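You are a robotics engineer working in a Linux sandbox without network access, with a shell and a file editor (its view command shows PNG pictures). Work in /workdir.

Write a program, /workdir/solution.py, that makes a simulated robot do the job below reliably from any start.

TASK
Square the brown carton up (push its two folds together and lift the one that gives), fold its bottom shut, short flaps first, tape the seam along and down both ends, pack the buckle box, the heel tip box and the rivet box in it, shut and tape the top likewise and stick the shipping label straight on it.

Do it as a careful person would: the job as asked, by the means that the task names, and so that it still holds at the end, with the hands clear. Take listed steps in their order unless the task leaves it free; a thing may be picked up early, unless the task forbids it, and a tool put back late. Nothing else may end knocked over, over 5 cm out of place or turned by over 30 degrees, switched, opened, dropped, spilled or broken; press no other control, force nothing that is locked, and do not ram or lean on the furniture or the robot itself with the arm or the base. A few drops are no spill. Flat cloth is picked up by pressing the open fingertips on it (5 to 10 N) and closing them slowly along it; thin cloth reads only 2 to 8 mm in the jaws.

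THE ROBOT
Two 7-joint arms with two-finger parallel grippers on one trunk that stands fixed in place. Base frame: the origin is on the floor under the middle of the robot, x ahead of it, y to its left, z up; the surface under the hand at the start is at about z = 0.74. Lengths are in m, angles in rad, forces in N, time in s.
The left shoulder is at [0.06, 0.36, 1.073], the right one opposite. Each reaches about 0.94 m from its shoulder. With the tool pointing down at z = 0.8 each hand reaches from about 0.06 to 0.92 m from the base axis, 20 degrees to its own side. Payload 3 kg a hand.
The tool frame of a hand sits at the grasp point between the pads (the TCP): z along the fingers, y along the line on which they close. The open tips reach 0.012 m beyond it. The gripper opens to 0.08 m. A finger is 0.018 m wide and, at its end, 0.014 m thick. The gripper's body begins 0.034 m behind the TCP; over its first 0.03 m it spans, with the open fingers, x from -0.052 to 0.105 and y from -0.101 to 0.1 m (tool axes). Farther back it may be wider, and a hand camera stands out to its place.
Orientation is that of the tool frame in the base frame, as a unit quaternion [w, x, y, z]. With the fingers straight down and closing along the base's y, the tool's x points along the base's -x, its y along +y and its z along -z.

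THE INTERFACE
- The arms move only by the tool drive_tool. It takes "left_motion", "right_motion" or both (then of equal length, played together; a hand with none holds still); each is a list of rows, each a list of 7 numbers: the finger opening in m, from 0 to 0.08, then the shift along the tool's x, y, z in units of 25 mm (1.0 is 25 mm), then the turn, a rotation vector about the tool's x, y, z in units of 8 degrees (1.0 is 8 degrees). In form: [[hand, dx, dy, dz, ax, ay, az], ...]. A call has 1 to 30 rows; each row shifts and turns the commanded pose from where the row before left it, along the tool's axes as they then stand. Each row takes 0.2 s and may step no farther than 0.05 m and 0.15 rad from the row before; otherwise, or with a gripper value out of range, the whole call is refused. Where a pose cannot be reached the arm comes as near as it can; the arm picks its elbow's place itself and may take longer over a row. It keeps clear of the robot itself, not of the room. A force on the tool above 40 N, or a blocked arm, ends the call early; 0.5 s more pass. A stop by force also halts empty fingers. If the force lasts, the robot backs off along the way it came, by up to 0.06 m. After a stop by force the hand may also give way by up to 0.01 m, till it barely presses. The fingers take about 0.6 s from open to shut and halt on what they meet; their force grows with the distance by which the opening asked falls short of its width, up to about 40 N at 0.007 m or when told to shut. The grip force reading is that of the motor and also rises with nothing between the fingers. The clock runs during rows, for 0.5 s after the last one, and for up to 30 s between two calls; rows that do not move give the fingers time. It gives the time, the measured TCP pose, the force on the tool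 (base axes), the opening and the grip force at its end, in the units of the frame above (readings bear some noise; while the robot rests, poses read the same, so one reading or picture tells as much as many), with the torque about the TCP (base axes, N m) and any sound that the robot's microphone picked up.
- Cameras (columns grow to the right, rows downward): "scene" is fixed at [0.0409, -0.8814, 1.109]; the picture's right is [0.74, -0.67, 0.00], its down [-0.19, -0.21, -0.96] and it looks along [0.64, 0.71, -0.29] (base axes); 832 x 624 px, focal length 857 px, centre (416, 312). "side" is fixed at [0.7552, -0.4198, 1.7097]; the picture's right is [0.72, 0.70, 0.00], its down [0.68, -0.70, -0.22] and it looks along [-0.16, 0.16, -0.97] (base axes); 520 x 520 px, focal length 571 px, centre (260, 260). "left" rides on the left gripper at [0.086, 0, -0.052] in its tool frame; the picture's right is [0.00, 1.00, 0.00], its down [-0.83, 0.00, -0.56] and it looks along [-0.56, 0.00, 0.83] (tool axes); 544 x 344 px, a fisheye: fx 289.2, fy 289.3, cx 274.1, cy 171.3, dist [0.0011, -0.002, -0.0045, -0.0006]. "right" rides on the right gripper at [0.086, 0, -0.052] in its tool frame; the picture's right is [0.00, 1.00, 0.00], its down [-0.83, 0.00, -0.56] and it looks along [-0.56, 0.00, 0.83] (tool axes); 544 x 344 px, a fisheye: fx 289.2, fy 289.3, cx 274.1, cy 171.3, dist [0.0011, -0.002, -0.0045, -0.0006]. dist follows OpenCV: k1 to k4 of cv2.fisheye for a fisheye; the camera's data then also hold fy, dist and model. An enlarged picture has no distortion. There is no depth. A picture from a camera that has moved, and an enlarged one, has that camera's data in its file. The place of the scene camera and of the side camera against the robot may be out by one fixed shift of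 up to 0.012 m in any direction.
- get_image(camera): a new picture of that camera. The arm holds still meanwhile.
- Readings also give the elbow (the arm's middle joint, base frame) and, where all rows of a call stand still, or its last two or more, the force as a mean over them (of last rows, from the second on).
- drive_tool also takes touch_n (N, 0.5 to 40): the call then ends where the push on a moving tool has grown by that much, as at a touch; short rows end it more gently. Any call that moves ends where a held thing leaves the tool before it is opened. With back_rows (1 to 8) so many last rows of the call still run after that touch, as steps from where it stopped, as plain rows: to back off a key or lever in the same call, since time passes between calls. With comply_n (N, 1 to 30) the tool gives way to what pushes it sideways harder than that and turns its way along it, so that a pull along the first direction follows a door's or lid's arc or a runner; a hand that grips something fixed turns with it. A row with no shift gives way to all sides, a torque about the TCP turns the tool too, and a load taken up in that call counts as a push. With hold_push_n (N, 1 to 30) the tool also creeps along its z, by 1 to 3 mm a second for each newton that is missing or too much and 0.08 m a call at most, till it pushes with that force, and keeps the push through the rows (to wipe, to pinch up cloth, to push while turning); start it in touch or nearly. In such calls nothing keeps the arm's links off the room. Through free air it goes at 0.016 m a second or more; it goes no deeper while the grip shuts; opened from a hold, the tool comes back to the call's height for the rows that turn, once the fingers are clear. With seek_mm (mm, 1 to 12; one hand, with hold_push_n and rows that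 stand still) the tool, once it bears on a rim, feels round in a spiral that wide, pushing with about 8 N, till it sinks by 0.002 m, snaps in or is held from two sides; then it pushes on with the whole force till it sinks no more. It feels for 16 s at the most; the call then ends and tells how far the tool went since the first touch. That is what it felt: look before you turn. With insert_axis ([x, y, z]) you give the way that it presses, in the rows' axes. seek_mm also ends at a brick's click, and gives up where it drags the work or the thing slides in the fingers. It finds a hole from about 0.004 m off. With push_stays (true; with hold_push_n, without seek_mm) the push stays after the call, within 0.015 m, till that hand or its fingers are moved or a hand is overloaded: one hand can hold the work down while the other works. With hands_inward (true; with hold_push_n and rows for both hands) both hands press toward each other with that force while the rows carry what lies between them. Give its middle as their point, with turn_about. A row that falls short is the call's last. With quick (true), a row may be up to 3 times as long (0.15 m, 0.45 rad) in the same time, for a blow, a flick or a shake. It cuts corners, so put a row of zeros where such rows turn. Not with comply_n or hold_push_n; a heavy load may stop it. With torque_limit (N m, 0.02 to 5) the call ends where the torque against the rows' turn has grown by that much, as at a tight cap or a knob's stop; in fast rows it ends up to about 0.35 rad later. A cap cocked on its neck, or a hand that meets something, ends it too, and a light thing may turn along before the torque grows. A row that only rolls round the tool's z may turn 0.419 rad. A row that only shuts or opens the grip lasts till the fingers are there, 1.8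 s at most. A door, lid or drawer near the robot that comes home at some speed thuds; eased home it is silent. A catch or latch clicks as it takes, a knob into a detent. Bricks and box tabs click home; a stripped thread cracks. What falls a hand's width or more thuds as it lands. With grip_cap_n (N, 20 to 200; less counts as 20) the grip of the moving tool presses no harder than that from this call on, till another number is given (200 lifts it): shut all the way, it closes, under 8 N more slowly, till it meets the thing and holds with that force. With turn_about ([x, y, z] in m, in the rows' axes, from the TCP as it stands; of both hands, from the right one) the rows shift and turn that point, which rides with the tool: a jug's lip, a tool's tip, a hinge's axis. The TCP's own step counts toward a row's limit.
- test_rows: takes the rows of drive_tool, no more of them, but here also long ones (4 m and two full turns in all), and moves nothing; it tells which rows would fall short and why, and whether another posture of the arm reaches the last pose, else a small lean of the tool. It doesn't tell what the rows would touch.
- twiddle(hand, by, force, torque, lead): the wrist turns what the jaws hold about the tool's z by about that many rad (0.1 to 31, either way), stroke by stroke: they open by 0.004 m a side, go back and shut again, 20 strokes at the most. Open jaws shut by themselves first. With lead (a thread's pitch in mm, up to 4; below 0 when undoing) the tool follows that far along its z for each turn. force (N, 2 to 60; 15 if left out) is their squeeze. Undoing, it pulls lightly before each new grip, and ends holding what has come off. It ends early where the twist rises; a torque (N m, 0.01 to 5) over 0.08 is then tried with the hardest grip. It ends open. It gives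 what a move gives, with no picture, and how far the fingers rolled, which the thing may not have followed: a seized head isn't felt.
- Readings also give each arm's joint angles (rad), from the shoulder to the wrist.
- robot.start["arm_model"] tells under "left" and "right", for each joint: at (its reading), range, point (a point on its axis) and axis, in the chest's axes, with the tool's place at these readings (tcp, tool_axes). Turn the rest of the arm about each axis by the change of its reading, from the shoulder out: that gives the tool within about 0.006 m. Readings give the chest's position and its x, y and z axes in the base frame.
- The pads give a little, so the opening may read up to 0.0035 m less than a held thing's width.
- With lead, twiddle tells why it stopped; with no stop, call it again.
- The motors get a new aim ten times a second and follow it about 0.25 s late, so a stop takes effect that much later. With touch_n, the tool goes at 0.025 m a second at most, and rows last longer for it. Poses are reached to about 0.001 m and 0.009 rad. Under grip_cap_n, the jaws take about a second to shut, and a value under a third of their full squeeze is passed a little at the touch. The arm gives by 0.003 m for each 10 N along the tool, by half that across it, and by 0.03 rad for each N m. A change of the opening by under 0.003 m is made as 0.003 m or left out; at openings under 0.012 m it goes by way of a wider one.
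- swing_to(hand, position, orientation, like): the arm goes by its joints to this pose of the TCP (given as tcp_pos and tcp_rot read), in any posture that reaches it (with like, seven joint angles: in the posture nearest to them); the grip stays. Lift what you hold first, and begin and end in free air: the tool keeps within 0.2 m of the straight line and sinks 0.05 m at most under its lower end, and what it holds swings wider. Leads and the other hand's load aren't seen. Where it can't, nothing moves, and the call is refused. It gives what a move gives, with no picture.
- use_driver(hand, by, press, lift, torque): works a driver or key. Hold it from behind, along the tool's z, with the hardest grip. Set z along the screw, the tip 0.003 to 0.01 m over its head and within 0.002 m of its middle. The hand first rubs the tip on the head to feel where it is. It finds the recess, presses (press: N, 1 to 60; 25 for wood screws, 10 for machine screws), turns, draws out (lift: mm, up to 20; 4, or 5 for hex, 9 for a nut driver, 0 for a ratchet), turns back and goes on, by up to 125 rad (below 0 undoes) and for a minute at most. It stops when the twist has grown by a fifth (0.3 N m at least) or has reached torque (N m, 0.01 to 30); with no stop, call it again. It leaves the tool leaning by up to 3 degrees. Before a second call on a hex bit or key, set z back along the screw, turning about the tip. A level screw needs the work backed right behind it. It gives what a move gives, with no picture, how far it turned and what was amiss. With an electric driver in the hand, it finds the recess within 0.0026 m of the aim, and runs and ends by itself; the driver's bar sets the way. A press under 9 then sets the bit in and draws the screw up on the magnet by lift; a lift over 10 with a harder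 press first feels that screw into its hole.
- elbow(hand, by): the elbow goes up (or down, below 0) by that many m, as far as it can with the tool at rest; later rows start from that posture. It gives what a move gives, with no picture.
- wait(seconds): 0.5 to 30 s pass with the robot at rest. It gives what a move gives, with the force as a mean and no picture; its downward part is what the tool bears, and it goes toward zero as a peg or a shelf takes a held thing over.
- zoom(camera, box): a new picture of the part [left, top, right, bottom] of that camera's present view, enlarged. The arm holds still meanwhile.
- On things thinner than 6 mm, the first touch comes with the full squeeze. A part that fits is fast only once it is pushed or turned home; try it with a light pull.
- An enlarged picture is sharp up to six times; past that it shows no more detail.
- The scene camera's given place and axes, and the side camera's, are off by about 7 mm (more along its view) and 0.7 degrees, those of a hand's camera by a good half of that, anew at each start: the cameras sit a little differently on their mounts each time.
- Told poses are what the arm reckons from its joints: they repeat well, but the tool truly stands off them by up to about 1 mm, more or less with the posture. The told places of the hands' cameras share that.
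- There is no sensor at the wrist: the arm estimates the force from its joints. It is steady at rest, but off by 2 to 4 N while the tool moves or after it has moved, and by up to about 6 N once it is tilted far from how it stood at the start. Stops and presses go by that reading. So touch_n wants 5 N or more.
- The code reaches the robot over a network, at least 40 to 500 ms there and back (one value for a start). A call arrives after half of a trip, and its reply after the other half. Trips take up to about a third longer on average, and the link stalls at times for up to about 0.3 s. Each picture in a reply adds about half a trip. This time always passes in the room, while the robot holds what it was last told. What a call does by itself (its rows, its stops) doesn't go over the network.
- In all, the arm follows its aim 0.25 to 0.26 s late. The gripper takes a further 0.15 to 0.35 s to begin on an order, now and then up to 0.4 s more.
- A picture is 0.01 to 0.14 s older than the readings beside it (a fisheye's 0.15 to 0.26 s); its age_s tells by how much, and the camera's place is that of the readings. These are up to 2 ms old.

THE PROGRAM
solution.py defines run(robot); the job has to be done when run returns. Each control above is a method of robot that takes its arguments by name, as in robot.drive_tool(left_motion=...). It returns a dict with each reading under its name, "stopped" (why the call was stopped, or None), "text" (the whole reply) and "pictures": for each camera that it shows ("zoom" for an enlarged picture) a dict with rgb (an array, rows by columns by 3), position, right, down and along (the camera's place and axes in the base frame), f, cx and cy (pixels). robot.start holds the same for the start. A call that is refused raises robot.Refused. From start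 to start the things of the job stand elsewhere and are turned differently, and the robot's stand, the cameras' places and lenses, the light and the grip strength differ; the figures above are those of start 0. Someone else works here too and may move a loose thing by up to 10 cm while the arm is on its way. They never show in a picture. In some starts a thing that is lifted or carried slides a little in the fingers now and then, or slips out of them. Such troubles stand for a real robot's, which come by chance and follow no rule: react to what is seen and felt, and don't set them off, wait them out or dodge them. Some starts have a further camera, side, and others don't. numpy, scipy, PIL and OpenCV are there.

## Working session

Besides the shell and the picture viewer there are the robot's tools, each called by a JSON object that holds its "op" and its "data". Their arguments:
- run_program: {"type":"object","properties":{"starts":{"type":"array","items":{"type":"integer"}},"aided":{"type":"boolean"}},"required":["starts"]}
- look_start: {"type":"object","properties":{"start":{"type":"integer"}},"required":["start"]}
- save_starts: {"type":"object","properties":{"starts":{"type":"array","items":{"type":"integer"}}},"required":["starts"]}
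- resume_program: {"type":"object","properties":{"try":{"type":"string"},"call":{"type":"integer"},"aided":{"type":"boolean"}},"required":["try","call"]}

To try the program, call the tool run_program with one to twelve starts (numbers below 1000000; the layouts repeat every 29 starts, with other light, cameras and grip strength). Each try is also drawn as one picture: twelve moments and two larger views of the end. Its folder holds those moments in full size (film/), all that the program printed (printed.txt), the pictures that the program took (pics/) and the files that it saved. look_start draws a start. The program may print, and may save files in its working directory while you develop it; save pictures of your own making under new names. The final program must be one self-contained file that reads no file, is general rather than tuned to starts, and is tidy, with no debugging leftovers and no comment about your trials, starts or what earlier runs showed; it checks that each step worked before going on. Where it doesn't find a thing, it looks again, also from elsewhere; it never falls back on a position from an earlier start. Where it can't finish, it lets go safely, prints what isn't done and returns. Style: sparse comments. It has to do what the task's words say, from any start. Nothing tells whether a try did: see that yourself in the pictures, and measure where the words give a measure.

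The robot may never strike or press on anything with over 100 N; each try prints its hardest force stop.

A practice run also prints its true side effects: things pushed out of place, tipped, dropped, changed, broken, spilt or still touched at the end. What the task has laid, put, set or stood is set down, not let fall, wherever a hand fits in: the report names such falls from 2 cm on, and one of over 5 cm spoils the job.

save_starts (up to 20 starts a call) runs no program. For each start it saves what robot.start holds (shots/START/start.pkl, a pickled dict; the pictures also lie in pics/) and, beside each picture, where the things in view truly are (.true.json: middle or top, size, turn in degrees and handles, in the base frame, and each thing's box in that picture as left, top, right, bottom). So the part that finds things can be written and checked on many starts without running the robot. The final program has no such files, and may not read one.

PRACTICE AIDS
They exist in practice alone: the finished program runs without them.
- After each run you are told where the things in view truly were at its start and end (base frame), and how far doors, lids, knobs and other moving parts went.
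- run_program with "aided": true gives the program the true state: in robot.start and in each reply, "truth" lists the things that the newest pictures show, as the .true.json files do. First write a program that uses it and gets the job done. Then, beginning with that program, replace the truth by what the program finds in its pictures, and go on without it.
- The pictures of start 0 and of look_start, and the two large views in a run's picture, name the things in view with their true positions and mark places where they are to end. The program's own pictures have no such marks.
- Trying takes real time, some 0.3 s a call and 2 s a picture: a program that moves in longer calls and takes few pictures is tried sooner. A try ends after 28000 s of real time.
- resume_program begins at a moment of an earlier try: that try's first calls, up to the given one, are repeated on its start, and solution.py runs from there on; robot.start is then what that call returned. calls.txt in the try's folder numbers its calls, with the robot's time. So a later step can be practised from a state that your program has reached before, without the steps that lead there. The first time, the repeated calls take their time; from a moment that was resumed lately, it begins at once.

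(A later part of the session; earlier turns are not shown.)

```bash
cd /workdir; ls; wc -l src/*.py
```

```text
__pycache__
build.sh
dev
pics
runs
shots
solution.py
src
start0
tools
v
  256 src/a_core.py
  233 src/b_sight.py
  132 src/c_things.py
   82 src/d_poses.py
  174 src/e_job.py
  253 src/f_square.py
  217 src/g_shut.py
  149 src/h_pack.py
 1496 total
```

```bash
cd /workdir; cat src/a_core.py
```

```text
"""Sets up a flat carton, tapes its bottom, packs three boxes, tapes its top and labels it."""
from collections import namedtuple
from contextlib import suppress

import cv2
import numpy as np
from scipy.optimize import least_squares
from scipy.spatial.transform import Rotation

X, Y, Z = np.eye(3)
DOWN = np.diag([-1.0, 1.0, -1.0])
TABLE = 0.74
SHOULDER = {'left': np.array([0.06, 0.36, 1.073]), 'right': np.array([0.06, -0.36, 1.073])}
SIDE = {'left': 1, 'right': -1}
LENS = np.array([0.086, 0.0, -0.052])
LENS_TILT = 34.0
TIP = 0.012
REACH = 0.7


class Trouble(Exception):
    """A step did not come out as it should."""


class Short(Trouble):
    """An arm has not reached its pose."""


class Slipped(Trouble):
    """A held thing has left the fingers."""


# ---------------------------------------------------------------- geometry

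def vec(*a):
    return np.array(a, float)


def unit(v):
    return np.asarray(v, float) / np.linalg.norm(v)


def sin(deg):
    return np.sin(np.radians(deg))


def cos(deg):
    return np.cos(np.radians(deg))


def wrap(deg, period=360):
    return (deg + period / 2) % period - period / 2


def bearing(v):
    return np.degrees(np.arctan2(v[1], v[0]))


def heading(deg):
    return vec(cos(deg), sin(deg), 0)


def at(p, z):
    return vec(p[0], p[1], z)


def span(a, b):
    return np.linalg.norm(np.subtract(a[:2], b[:2]))


def rot(axis, deg):
    return Rotation.from_rotvec(unit(axis) * np.radians(deg)).as_matrix()


def rotvec(R):
    return Rotation.from_matrix(R).as_rotvec()


def turned(v):
    return Rotation.from_rotvec(v).as_matrix()


def tool(fingers, camera):
    """Tool axes with the fingers along one direction and the camera toward another."""
    z = unit(fingers)
    x = unit(camera - z * (camera @ z))
    return np.column_stack([x, np.cross(z, x), z])


def steps(a, b, size):
    return np.linspace(a, b, int(np.ceil(abs(b - a) / size)) + 1)[1:]


def lean_and_roll(hand, p, R):
    """Splits tool axes into a lean from the vertical and a roll within the wrist's range."""
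    axis = np.cross(-Z, R[:, 2])
    size = np.linalg.norm(axis)
    lean = axis * np.arctan2(size, -R[2, 2]) / size if size > 1e-9 else np.zeros(3)
    roll = bearing((turned(-lean) @ R @ DOWN)[:, 0])
    middle = bearing(p - SHOULDER[hand]) - 45 * SIDE[hand]
    return lean, middle + wrap(roll - middle)


# ---------------------------------------------------------------- arms

Pose = namedtuple('Pose', 'p R w step about', defaults=(None, None, None, 0.048, np.zeros(3)))
Pose.__doc__ = 'A way point: place, axes, opening, length of a row, and the point of the tool that moves straight.'


def stretch(hand, pose):
    """How far the arm is stretched in a pose, as the wrist's distance from the shoulder."""
    z = pose.R[:, 2]
    arm = pose.p - 0.207 * z - SHOULDER[hand]
    return np.hypot(arm @ z, np.linalg.norm(np.cross(arm, z)) - 0.088)


class Arms:
    """Plays way points on the two arms and keeps their latest readings."""

    def __init__(self, robot):
        self.robot = robot
        self.reply = robot.start
        self.aim = {h: Pose(*self.pose(h), min(self.width(h), 0.08)) for h in SIDE}

    def pose(self, hand):
        w, x, y, z = self.reply[hand + '_tcp_rot']
        return np.array(self.reply[hand + '_tcp_pos']), Rotation.from_quat([x, y, z, w]).as_matrix()

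    def width(self, hand):
        return self.reply[hand + '_width']

    def force(self, hand):
        return np.array(self.reply[hand + '_contact_force'])

    def torque(self, hand):
        return np.array(self.reply[hand + '_ft_torque'])

    def heard(self, sound):
        return any(line.startswith('heard') and sound in line for line in self.reply['text'].splitlines())

    def wait(self, seconds):
        self.reply = self.robot.wait(seconds=seconds)

    @staticmethod
    def leg(hand, a, b):
        """The way from pose a to pose b as a function of its fraction, and the rows that it takes."""
        lean_a, roll_a = lean_and_roll(hand, a.p, a.R)
        lean_b, roll_b = lean_and_roll(hand, b.p, b.R)
        if abs(wrap(roll_b - roll_a)) < 30:
            roll_b = roll_a + wrap(roll_b - roll_a)

        def way(f):
            R = turned(lean_a + (lean_b - lean_a) * f) @ rot(Z, roll_a + (roll_b - roll_a) * f) @ DOWN
            return Pose((a.p + a.R @ b.about) * (1 - f) + (b.p + b.R @ b.about) * f - R @ b.about, R, b.w)

        pairs = [(way(f), way(f + 0.01)) for f in (0, 0.25, 0.5, 0.75, 0.99)]
        rows = max(max(np.linalg.norm(q.p - p.p) / b.step, np.linalg.norm(rotvec(p.R.T @ q.R)) / 0.14) for p, q in pairs)
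        return way, max(1, int(np.ceil(rows * 100 - 1e-6)))

    def move(self, left=(), right=(), **options):
        """Takes each hand through its way points, leg by leg together. Returns why it stopped, if it did."""
        plans = {h: [way] if isinstance(way, Pose) else list(way) for h, way in zip(SIDE, (left, right)) if len(way)}
        rows = {h: [self.aim[h]] for h in plans}
        for k in range(max(map(len, plans.values()))):
            legs = {}
            for h, plan in plans.items():
                last = rows[h][-1]
                goal = plan[k] if k < len(plan) else Pose()
                legs[h] = self.leg(h, last, Pose(*(a if b is None else b for a, b in zip(last, goal))))
            count = max(n for _, n in legs.values())
            for h, (way, _) in legs.items():
                rows[h] += [way((i + 1) / count) for i in range(count)]
        for first in range(0, len(rows[h]) - 1, 30):
            stopped = self.play({h: poses[first:first + 31] for h, poses in rows.items()}, options)
            if stopped:
                return stopped
        return None

    def play(self, rows, options):
        motion = {}
        for h, poses in rows.items():
            motion[h + '_motion'] = [
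                [float(b.w), *(a.R.T @ (b.p - a.p) / 0.025).tolist(), *(rotvec(a.R.T @ b.R) / np.radians(8)).tolist()]
                for a, b in zip(poses, poses[1:])]
        self.reply = self.robot.drive_tool(**motion, **options)
        stopped = self.reply['stopped']
        self.aim.update({h: poses[-1] for h, poses in rows.items()})
        if stopped:
            self.realign(SIDE, 0, 0)
            if 'left the tool' in stopped:
                raise Slipped('a held thing slipped out')
            if 'touch_n' not in options:
                raise Trouble('an arm was blocked')
        elif self.realign(rows, 0.022, 0.12):
            raise Short('an arm fell short')
        return stopped

    def realign(self, hands, distance, angle):
        """Rows are relative, so a hand that is too far off its aim takes its measured pose for it. Tells if any was."""
        off = [h for h in hands if np.linalg.norm(self.lag(h)) >= distance
               or np.linalg.norm(rotvec(self.pose(h)[1].T @ self.aim[h].R)) >= angle]
        self.aim.update({h: Pose(*self.pose(h), self.aim[h].w) for h in off})
        return bool(off)

    def one(self, hand, *way, **options):
        return self.move(**{hand: way}, **options)

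    def both(self, way_of, **options):
        return self.move(**{hand: way_of(hand) for hand in SIDE}, **options)

    def shifted(self, hand, by, **more):
        return Pose(self.aim[hand].p + by, **more)

    def lag(self, hand):
        return self.aim[hand].p - self.pose(hand)[0]

    def bear(self, force, **ways):
        """Pushes each hand on along its way, by a few millimetres at the most, till it bears with a force."""
        for _ in range(6):
            missing = force + np.mean([self.force(hand) @ way for hand, way in ways.items()])
            if missing < 1.5:
                return
            self.move(**{hand: self.shifted(hand, way * min(0.0004 * missing, 0.003)) for hand, way in ways.items()})
        raise Trouble('the carton is not where it was seen')

    def pinch(self, hand, force):
        """Shuts the fingers and returns how wide the thing between them is."""
        self.one(hand, Pose(w=0.0), grip_cap_n=force)
        self.one(hand, Pose())
        return self.width(hand)


def view_pose(lens, azimuth, pitch):
    """Tool pose that puts the hand's camera at a place, looking along an azimuth and pitched below level."""
    R = rot(Z, azimuth) @ rot(Y, pitch - 90 + LENS_TILT) @ DOWN
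    return Pose(lens - R @ LENS, R)


def view_of(hand, target, distance, azimuth, pitch):
    """A pose for looking at a target, drawn toward the shoulder where the arm would not reach."""
    lens = target - distance * (heading(azimuth) * cos(pitch) - Z * sin(pitch))
    while True:
        sight = target - lens
        pose = view_pose(lens, bearing(sight), bearing((span(target, lens), -sight[2])))
        if stretch(hand, pose) < REACH:
            return pose
        lens = lens + unit(SHOULDER[hand] - lens) * 0.01


def kept_aside(hand, pose, y):
    """The pose shifted, if need be, so that the hand and wrist stay on their own side of a line."""
    tips = np.array([[x, side, z] for x, side, z in ((0, 0.105, -0.035), (0, 0.105, -0.11), (0.06, 0.06, -0.22))])
    points = pose.p + np.vstack([tips * (a, b, 1) for a in (-1, 1) for b in (-1, 1)]) @ pose.R.T
    return pose._replace(p=pose.p + Y * SIDE[hand] * max(0, 0.035 - np.min((points[:, 1] - y) * SIDE[hand])))
```

```bash
cd /workdir; cat src/b_sight.py src/c_things.py
```

```text
# ---------------------------------------------------------------- sight

FRAME = (800, 520)
CORNERS = np.array([[x, y, z] for x in (-1, 1) for y in (-1, 1) for z in (-1, 1)], float)
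WIDE = (20, 12, 7, 4, 3)
Fit = namedtuple('Fit', 'values match')


def block(middle, half, axes=np.eye(3)):
    return middle + (CORNERS * half) @ np.transpose(axes)


def placed(solids, p, R):
    return [p + solid @ R.T for solid in solids]


def ramp(value, low, high):
    return np.clip((value - low) / (high - low), 0, 1)


def sample(image, uv):
    uv = (np.asarray(uv) - 0.5).astype(np.float32)
    rows = uv.reshape(-1, uv.shape[-2], 2)
    found = cv2.remap(image, rows, None, cv2.INTER_LINEAR, borderMode=cv2.BORDER_REPLICATE)
    return found.reshape(uv.shape[:-1] + image.shape[2:])


def finger_solids(width):
    solids = []
    for side in (-1, 1):
        pad = block(vec(0, side * (width / 2 + 0.007), 0), (0.01, 0.0085, 0.0125))
        crank = block(vec(0, side * (width / 2 + 0.014), -0.027), (0.011, 0.014, 0.012))
        solids.append(np.vstack([pad, crank]))
    return solids


class Eye:
    """What is learnt about a hand camera: how it sits on its mount, and its colour cast."""

    def __init__(self):
        self.mount = np.zeros(6)
        self.cast = None


class View:
    """A hand camera's picture, freed of distortion, with colours taken relative to the table's."""

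    def __init__(self, picture, eye, width, held=()):
        self.eye = eye
        self.slack = np.zeros(3)
        self.f = picture['f']
        self.middle = np.array(FRAME) / 2
        self.told = np.array(picture['position']), np.column_stack([picture[k] for k in ('right', 'down', 'along')])
        lens = np.array([[self.f, 0, picture['cx'] - 0.5], [0, picture['fy'], picture['cy'] - 0.5], [0, 0, 1]])
        plain = np.array([[self.f, 0, self.middle[0] - 0.5], [0, self.f, self.middle[1] - 0.5], [0, 0, 1]])
        maps = cv2.fisheye.initUndistortRectifyMap(lens, np.array(picture['dist'], float), np.eye(3), plain, FRAME,
                                                   cv2.CV_32FC1)
        rgb = np.asarray(picture['rgb'], np.float32)[..., :3]
        self.rgb = cv2.remap(cv2.GaussianBlur(rgb, (0, 0), 0.6), *maps, cv2.INTER_LINEAR)
        self.seen = cv2.remap(np.ones(rgb.shape[:2], np.float32), *maps, cv2.INTER_LINEAR) > 0.999
        axes = self.told[1] @ np.column_stack([Y, -X * cos(LENS_TILT) - Z * sin(LENS_TILT),
                                               Z * cos(LENS_TILT) - X * sin(LENS_TILT)]).T
        fingers = placed([*finger_solids(width), *held], self.told[0] - axes @ LENS, axes)
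        self.seen &= cv2.dilate(self.cover(fingers), np.ones((13, 13))) == 0
        tone = np.log(cv2.GaussianBlur(self.rgb, (0, 0), 0.7) + 6)
        if eye.cast is None:
            eye.cast = self.table_tone(tone)
        tone -= eye.cast
        self.light = tone.mean(2)
        self.warm = tone[..., 0] - tone[..., 1]
        self.sunny = tone[..., 1] - tone[..., 2]

    def table_tone(self, tone):
        """The commonest colour among the bright pixels."""
        tone = tone[self.seen]
        tone = tone[tone.mean(1) > np.percentile(tone.mean(1), 50)][::7]
        mode = np.median(tone, axis=0)
        for _ in range(5):
            off = tone - mode
            apart = np.abs(np.diff(off)).sum(1) + 0.3 * np.abs(off.mean(1))
            mode = np.median(tone[apart < np.percentile(apart, 40)], axis=0)
        return mode

    def place(self):
        p, R = self.told
        return p + R @ self.eye.mount[:3] + self.slack, R @ turned(self.eye.mount[3:])

    def pixels(self, points):
        p, R = self.place()
        d = (points - p) @ R
        return self.middle + self.f * d[..., :2] / np.maximum(d[..., 2:], 0.01)

    def rays(self, uv):
        d = np.concatenate([(uv - self.middle) / self.f, np.ones_like(uv[..., :1])], -1)
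        return d / np.linalg.norm(d, axis=-1, keepdims=True)

    def on_plane(self, uv, z):
        p, R = self.place()
        d = self.rays(uv) @ R.T
        return p + d * (z - p[2]) / np.minimum(d[..., 2:], -1e-3)

    def shows(self, uv):
        within = np.all((uv > 1) & (uv < np.array(FRAME) - 1), axis=-1)
        return within & (sample(self.seen.astype(np.float32), uv) > 0.99)

    def mean(self, image, points):
        """The mean of an image over the visible points; nan if too few of them show."""
        uv = self.pixels(np.reshape(points, (-1, 3)))
        shown = self.shows(uv)
        return sample(image, uv)[shown].mean() if shown.mean() > 0.3 else np.nan

    def cover(self, solids):
        mask = np.zeros(FRAME[::-1], np.uint8)
        for solid in solids:
            hull = cv2.convexHull(np.round((self.pixels(solid) - 0.5) * 8).astype(np.int32))
            cv2.fillConvexPoly(mask, hull, 1, shift=3)
        return mask

    def outline(self, solids, gap=6):
        """Points along the silhouette: the corners that each lies between, its pixel and the outward normal."""
        ends, spots, normals, first = [], [], [], 0
        for solid in solids:
            uv = self.pixels(solid)
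            hull = cv2.convexHull(uv.astype(np.float32), returnPoints=False)[:, 0]
            for i, j in zip(hull, np.roll(hull, -1)):
                d = uv[j] - uv[i]
                count = min(int(np.linalg.norm(d) / gap + 0.5), 150)
                if count:
                    ends.append(np.tile([first + i, first + j], (count, 1)))
                    spots.append(uv[i] + np.outer((np.arange(count) + 0.5) / count, d))
                    normals.append(np.tile(unit([d[1], -d[0]]), (count, 1)))
            first += len(solid)
        ends, spots, normals = map(np.vstack, (ends, spots, normals))
        mask = self.cover(solids).astype(np.float32)
        free = (sample(mask, spots + 2 * normals) < 0.3) & (sample(mask, spots + 5 * normals) < 0.3)
        return ends[free], spots[free], normals[free]

    def edges(self, solids, colour, reach):
        """Seeks the coloured thing's edge across its silhouette. Gives corners, rays and the count of places tried."""
        ends, spots, normals = self.outline(solids)
        shown = self.shows(spots - 3 * normals) & self.shows(spots + 3 * normals) if len(spots) else []
        if not np.any(shown):
            return np.zeros((0, 2), int), np.zeros((0, 3)), 0
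        ends, spots, normals = ends[shown], spots[shown], normals[shown]
        offsets = np.arange(-reach - 3, reach + 3.1, 0.5)
        across = spots[:, None] + normals[:, None] * offsets[:, None]
        rgb, tint = sample(self.rgb, across), sample(colour(self), across)
        step = np.linalg.norm(rgb[:, 8:-4] - rgb[:, 4:-8], axis=2)
        gate = ramp(tint[:, :-12] - tint[:, 12:], 0.2, 0.6) * (self.shows(across[:, :-12]) & self.shows(across[:, 12:]))
        best = np.argmax(step * gate * (1 - 0.3 * np.abs(offsets[6:-6]) / reach), axis=1)
        rows = np.arange(len(best))
        near = np.clip(best[:, None] + np.arange(-3, 4), 0, step.shape[1] - 1)
        weight = np.maximum(step[rows[:, None], near] - 0.6 * step[rows, best][:, None], 1e-6)
        found = (weight * offsets[6:-6][near]).sum(1) / weight.sum(1)
        good = gate[rows, best] > 0.2
        return ends[good], self.rays(spots + normals * found[:, None])[good], len(spots)

    def misses(self, solids, ends, rays):
        """By how many pixels the rays pass the edges that they belong to."""
        p, R = self.place()
        corners = np.vstack(solids) - p
        normal = np.cross(corners[ends[:, 0]], corners[ends[:, 1]])
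        return self.f * np.sum(normal * (rays @ R.T), axis=1) / np.linalg.norm(normal, axis=1)


def search(views, shape, colour, guess, reach, yaws, grid=0.01):
    """Best place and yaw for a shape near a guess: its colour just within the silhouette, and not beyond."""
    line = np.arange(-reach, reach + 1e-9, grid)
    shifts = np.array([[x, y, 0] for x in line for y in line])
    tints = [np.pad(np.where(v.seen, cv2.blur(colour(v), (3, 3)), 0.4)[1:-1, 1:-1], 1, constant_values=0.4) for v in views]
    best = (-np.inf, None)
    for yaw in yaws:
        solids = shape(vec(*guess[:2], yaw, *guess[3:]))
        corners = np.vstack(solids)
        score = np.zeros(len(shifts))
        for view, tint in zip(views, tints):
            ends, spots, normals = view.outline(solids, 10)
            if not len(spots):
                continue
            p, R = view.place()
            depth = np.linalg.norm(corners[ends].mean(1) - p, axis=1, keepdims=True)
            margin = normals * 0.7 * grid * view.f / depth
            for sign in (-1, 1):
                points = p + view.rays(spots + sign * margin) @ R.T * depth
                score -= sign * sample(tint.astype(np.float32), view.pixels(points + shifts[:, None])).mean(1)
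        k = np.argmax(score - 0.3 * np.linalg.norm(shifts, axis=1))
        if score[k] > best[0]:
            best = score[k], vec(*(guess[:2] + shifts[k, :2]), yaw, *guess[3:])
    return best[1]


def fit(views, shape, colour, guess, spread, reaches=(12, 7, 4, 3)):
    """Fits a shape's values to the edges in the views. The match is the share of its silhouette that is borne out."""
    guess, spread = np.array(guess, float), np.array(spread, float)
    state = np.zeros(len(guess))

    def misses(state):
        solids = shape(guess + state * spread)
        return np.concatenate([view.misses(solids, ends, rays) for view, (ends, rays, _) in zip(views, found)])

    def costs(state):
        off = misses(state) * 4 / reach
        return np.concatenate([np.sign(off) * np.sqrt(np.log1p(off ** 2)), state])

    for reach in reaches:
        solids = shape(guess + state * spread)
        found = [view.edges(solids, colour, reach) for view in views]
        state = least_squares(costs, state, max_nfev=12).x
    match = np.sum(np.abs(misses(state)) < 2) / max(sum(tried for _, _, tried in found), 20)
    return Fit(guess + state * spread, match)


def locate(views, shape, colour, guess, reach, yaws, grid=0.01):
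    return fit(views, shape, colour, search(views, shape, colour, guess, reach, yaws, grid), (0.05, 0.05, 20))


def calibrate(views, shape, colour, guess):
    """Finds the cameras' mounts from several views of one thing, allowing each view the arm's own small error."""
    eyes = list({id(view.eye): view.eye for view in views}.values())

    def seen_so(values):
        mounts, slacks = np.split(values[3:], [6 * len(eyes)])
        for eye, mount in zip(eyes, mounts.reshape(-1, 6)):
            eye.mount = mount
        for view, slack in zip(views, slacks.reshape(-1, 3)):
            view.slack = slack
        return shape(values[:3])

    spread = [0.05, 0.05, 10] + ([0.003] * 3 + [0.005] * 3) * len(eyes) + [0.0005] * 3 * len(views)
    found = fit(views, seen_so, colour, np.concatenate([guess, np.zeros(len(spread) - 3)]), spread, WIDE)
    return Fit(found.values[:3], found.match)


# ---------------------------------------------------------------- the things

BOARD, INSET = 0.0035, 0.0025
LONG, SHORT, FLAP = 0.105, 0.075, 0.0765
HINGE = {'long': 0.048, 'short': 0.044}
FLAT = np.array([LONG + SHORT, HINGE['long'] + FLAP])
ON_FLAPS, ON_BOTTOM, ON_END = TABLE + 0.1243, TABLE + 0.0503, TABLE + LONG + BOARD
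BOXES = {'buckle box': (0.1, 0.052, 0.036), 'heel tip box': (0.11, 0.048, 0.038), 'rivet box': (0.07, 0.045, 0.032)}
TRAY = (0.24, 0.15, 0.008)
LABEL, LABEL_LEVEL = (0.09, 0.06, 0.0004), TABLE + 0.075
FEEDER = (0.118, 0.12, 0.075)
GUN_LEVEL = TABLE + 0.029
HANDLE, HANDLE_HALF = vec(-0.0908, -0.0176, 0), (0.0627, 0.0105, 0.015)
HUB, ROLLER, GRIP = vec(0.033, 0.009, 0.024), vec(0.1405, -0.0505, 0), vec(-0.047, -0.0176, 0)
ROLLER_RADIUS, ROLLER_PUSH, TAB = 0.012, 5.2, 0.05


def brown(v):
    return np.minimum(ramp(v.warm, 0.04, 0.17), ramp(v.sunny, 0.06, 0.22))


def tan(v):
    return brown(v) * ramp(v.light, -0.75, -0.55)


def red(v):
    return ramp(v.warm, 0.3, 0.55) * ramp(v.sunny, 0.4, 0.25)


def slate(v):
    return ramp(v.light, -0.45, -0.7) * ramp(np.abs(v.warm) + np.abs(v.sunny), 0.45, 0.3) * ramp(v.warm, 0.16, 0.1)


def paper(v):
    return ramp(v.light, -0.7, -0.35)


def bare(v):
    return 1 - brown(v)


def paint(name, v):
    if name == 'buckle box':
        return ramp(v.sunny, -0.08, -0.25) * ramp(v.warm, 0.0, -0.1)
    if name == 'heel tip box':
        return ramp(v.warm, -0.1, -0.3) * ramp(v.sunny, 0.0, 0.12)
    return ramp(v.sunny - v.warm, 0.15, 0.4) * ramp(v.warm, -0.02, 0.06)


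def tray_colour(v):
    dark_brown = np.minimum(ramp(v.warm, 0.05, 0.17), ramp(v.light, -0.42, -0.6))
    return np.max([dark_brown] + [0.7 * paint(name, v) for name in BOXES], axis=0)


def box_colour(name):
    return lambda v: np.maximum(paint(name, v), 0.7 * ramp(v.light, 0.05, 0.2))


def goods(v):
    return np.max([bare(v) * ramp(v.light, -0.6, -0.4)] + [paint(name, v) for name in BOXES], axis=0)


def carton(opening=90.0, lower=(0, 0, 0, 0), upper=(0, 0, 0, 0)):
    """Walls and flaps about the carton's middle, with its long side along x and its flaps' angles in turn."""
    side = SHORT * heading(opening)
    corners = [-LONG * X - side, LONG * X - side, LONG * X + side, -LONG * X + side]
    solids = []
    for k, kind in enumerate(('long', 'short') * 2):
        a, b = corners[k], corners[(k + 1) % 4]
        along, half = unit(b - a), np.linalg.norm(b - a) / 2
        out = np.cross(along, Z)
        middle = (a + b + out * BOARD) / 2
        solids.append(block(middle, (half, BOARD / 2, HINGE[kind]), np.column_stack([along, out, Z])))
        for up, angle in ((-Z, lower[k]), (Z, upper[k])):
            flap = up * cos(angle) - out * sin(angle)
            solids.append(block(middle + up * HINGE[kind] + flap * FLAP / 2, (half - INSET, FLAP / 2, BOARD / 2),
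                                np.column_stack([along, flap, np.cross(along, flap)])))
    return solids


def tube(values):
    """The carton lying on a long wall: x, y and yaw of its middle, and how far it is opened."""
    x, y, yaw, opening = values
    return placed(carton(opening), vec(x, y, TABLE + BOARD + SHORT * sin(opening)), rot(Z, yaw) @ rot(X, 90))


def flat(values):
    return tube([*values, 2.0])


def standing(level, lower=0):
    """The carton with its middle at a level: x, y, yaw, shear, and the angles of its upper flaps."""
    def shape(values):
        return placed(carton(values[3], [lower] * 4, values[4:]), at(values, level), rot(Z, values[2]))
    return shape


def on_end(values):
    """The carton with its bottom shut, standing on a short wall: x, y and the direction that its bottom faces."""
    return placed(carton(upper=[90] * 4), at(values, ON_END), rot(Z, values[2]) @ rot(Y, 90))


def slab(size, base):
    def shape(values):
        return [block(vec(*values[:2], base + size[2] / 2), np.array(size) / 2, rot(Z, values[2]))]
    return shape


def gun(values):
    """The tape gun's red handle and hub as it lies on the table."""
    hub = np.array([HUB + 0.0365 * heading(a) for a in range(0, 360, 20)])
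    return placed([block(HANDLE, HANDLE_HALF), hub], vec(*values[:2], GUN_LEVEL), rot(Z, values[2]))


def rim(place, half, offset=(0, 0)):
    """Points round a rectangle on the table."""
    line = np.linspace(-1, 1, 15)
    square = [(a, b) for a in line for b in (-1, 1)] + [(b, a) for a in line for b in (-1, 1)]
    return place[:2] + (np.array(square) * half[:2] + offset) @ rot(Z, place[2])[:2, :2].T


def gun_rim(place):
    return np.vstack([rim(place, (0.05, 0.05), HUB[:2]), rim(place, HANDLE_HALF, HANDLE[:2]),
                      rim(place, (0.03, 0.015), (0.123, -0.045))])


def room(points, place, half):
    """The least distance of points from a rectangle; below zero if some lie in it."""
    out = np.abs((points - place[:2]) @ rot(Z, place[2])[:2, :2]) - half
    return np.where(out.min(1) > 0, np.linalg.norm(out, axis=1), out.max(1)).min()
```

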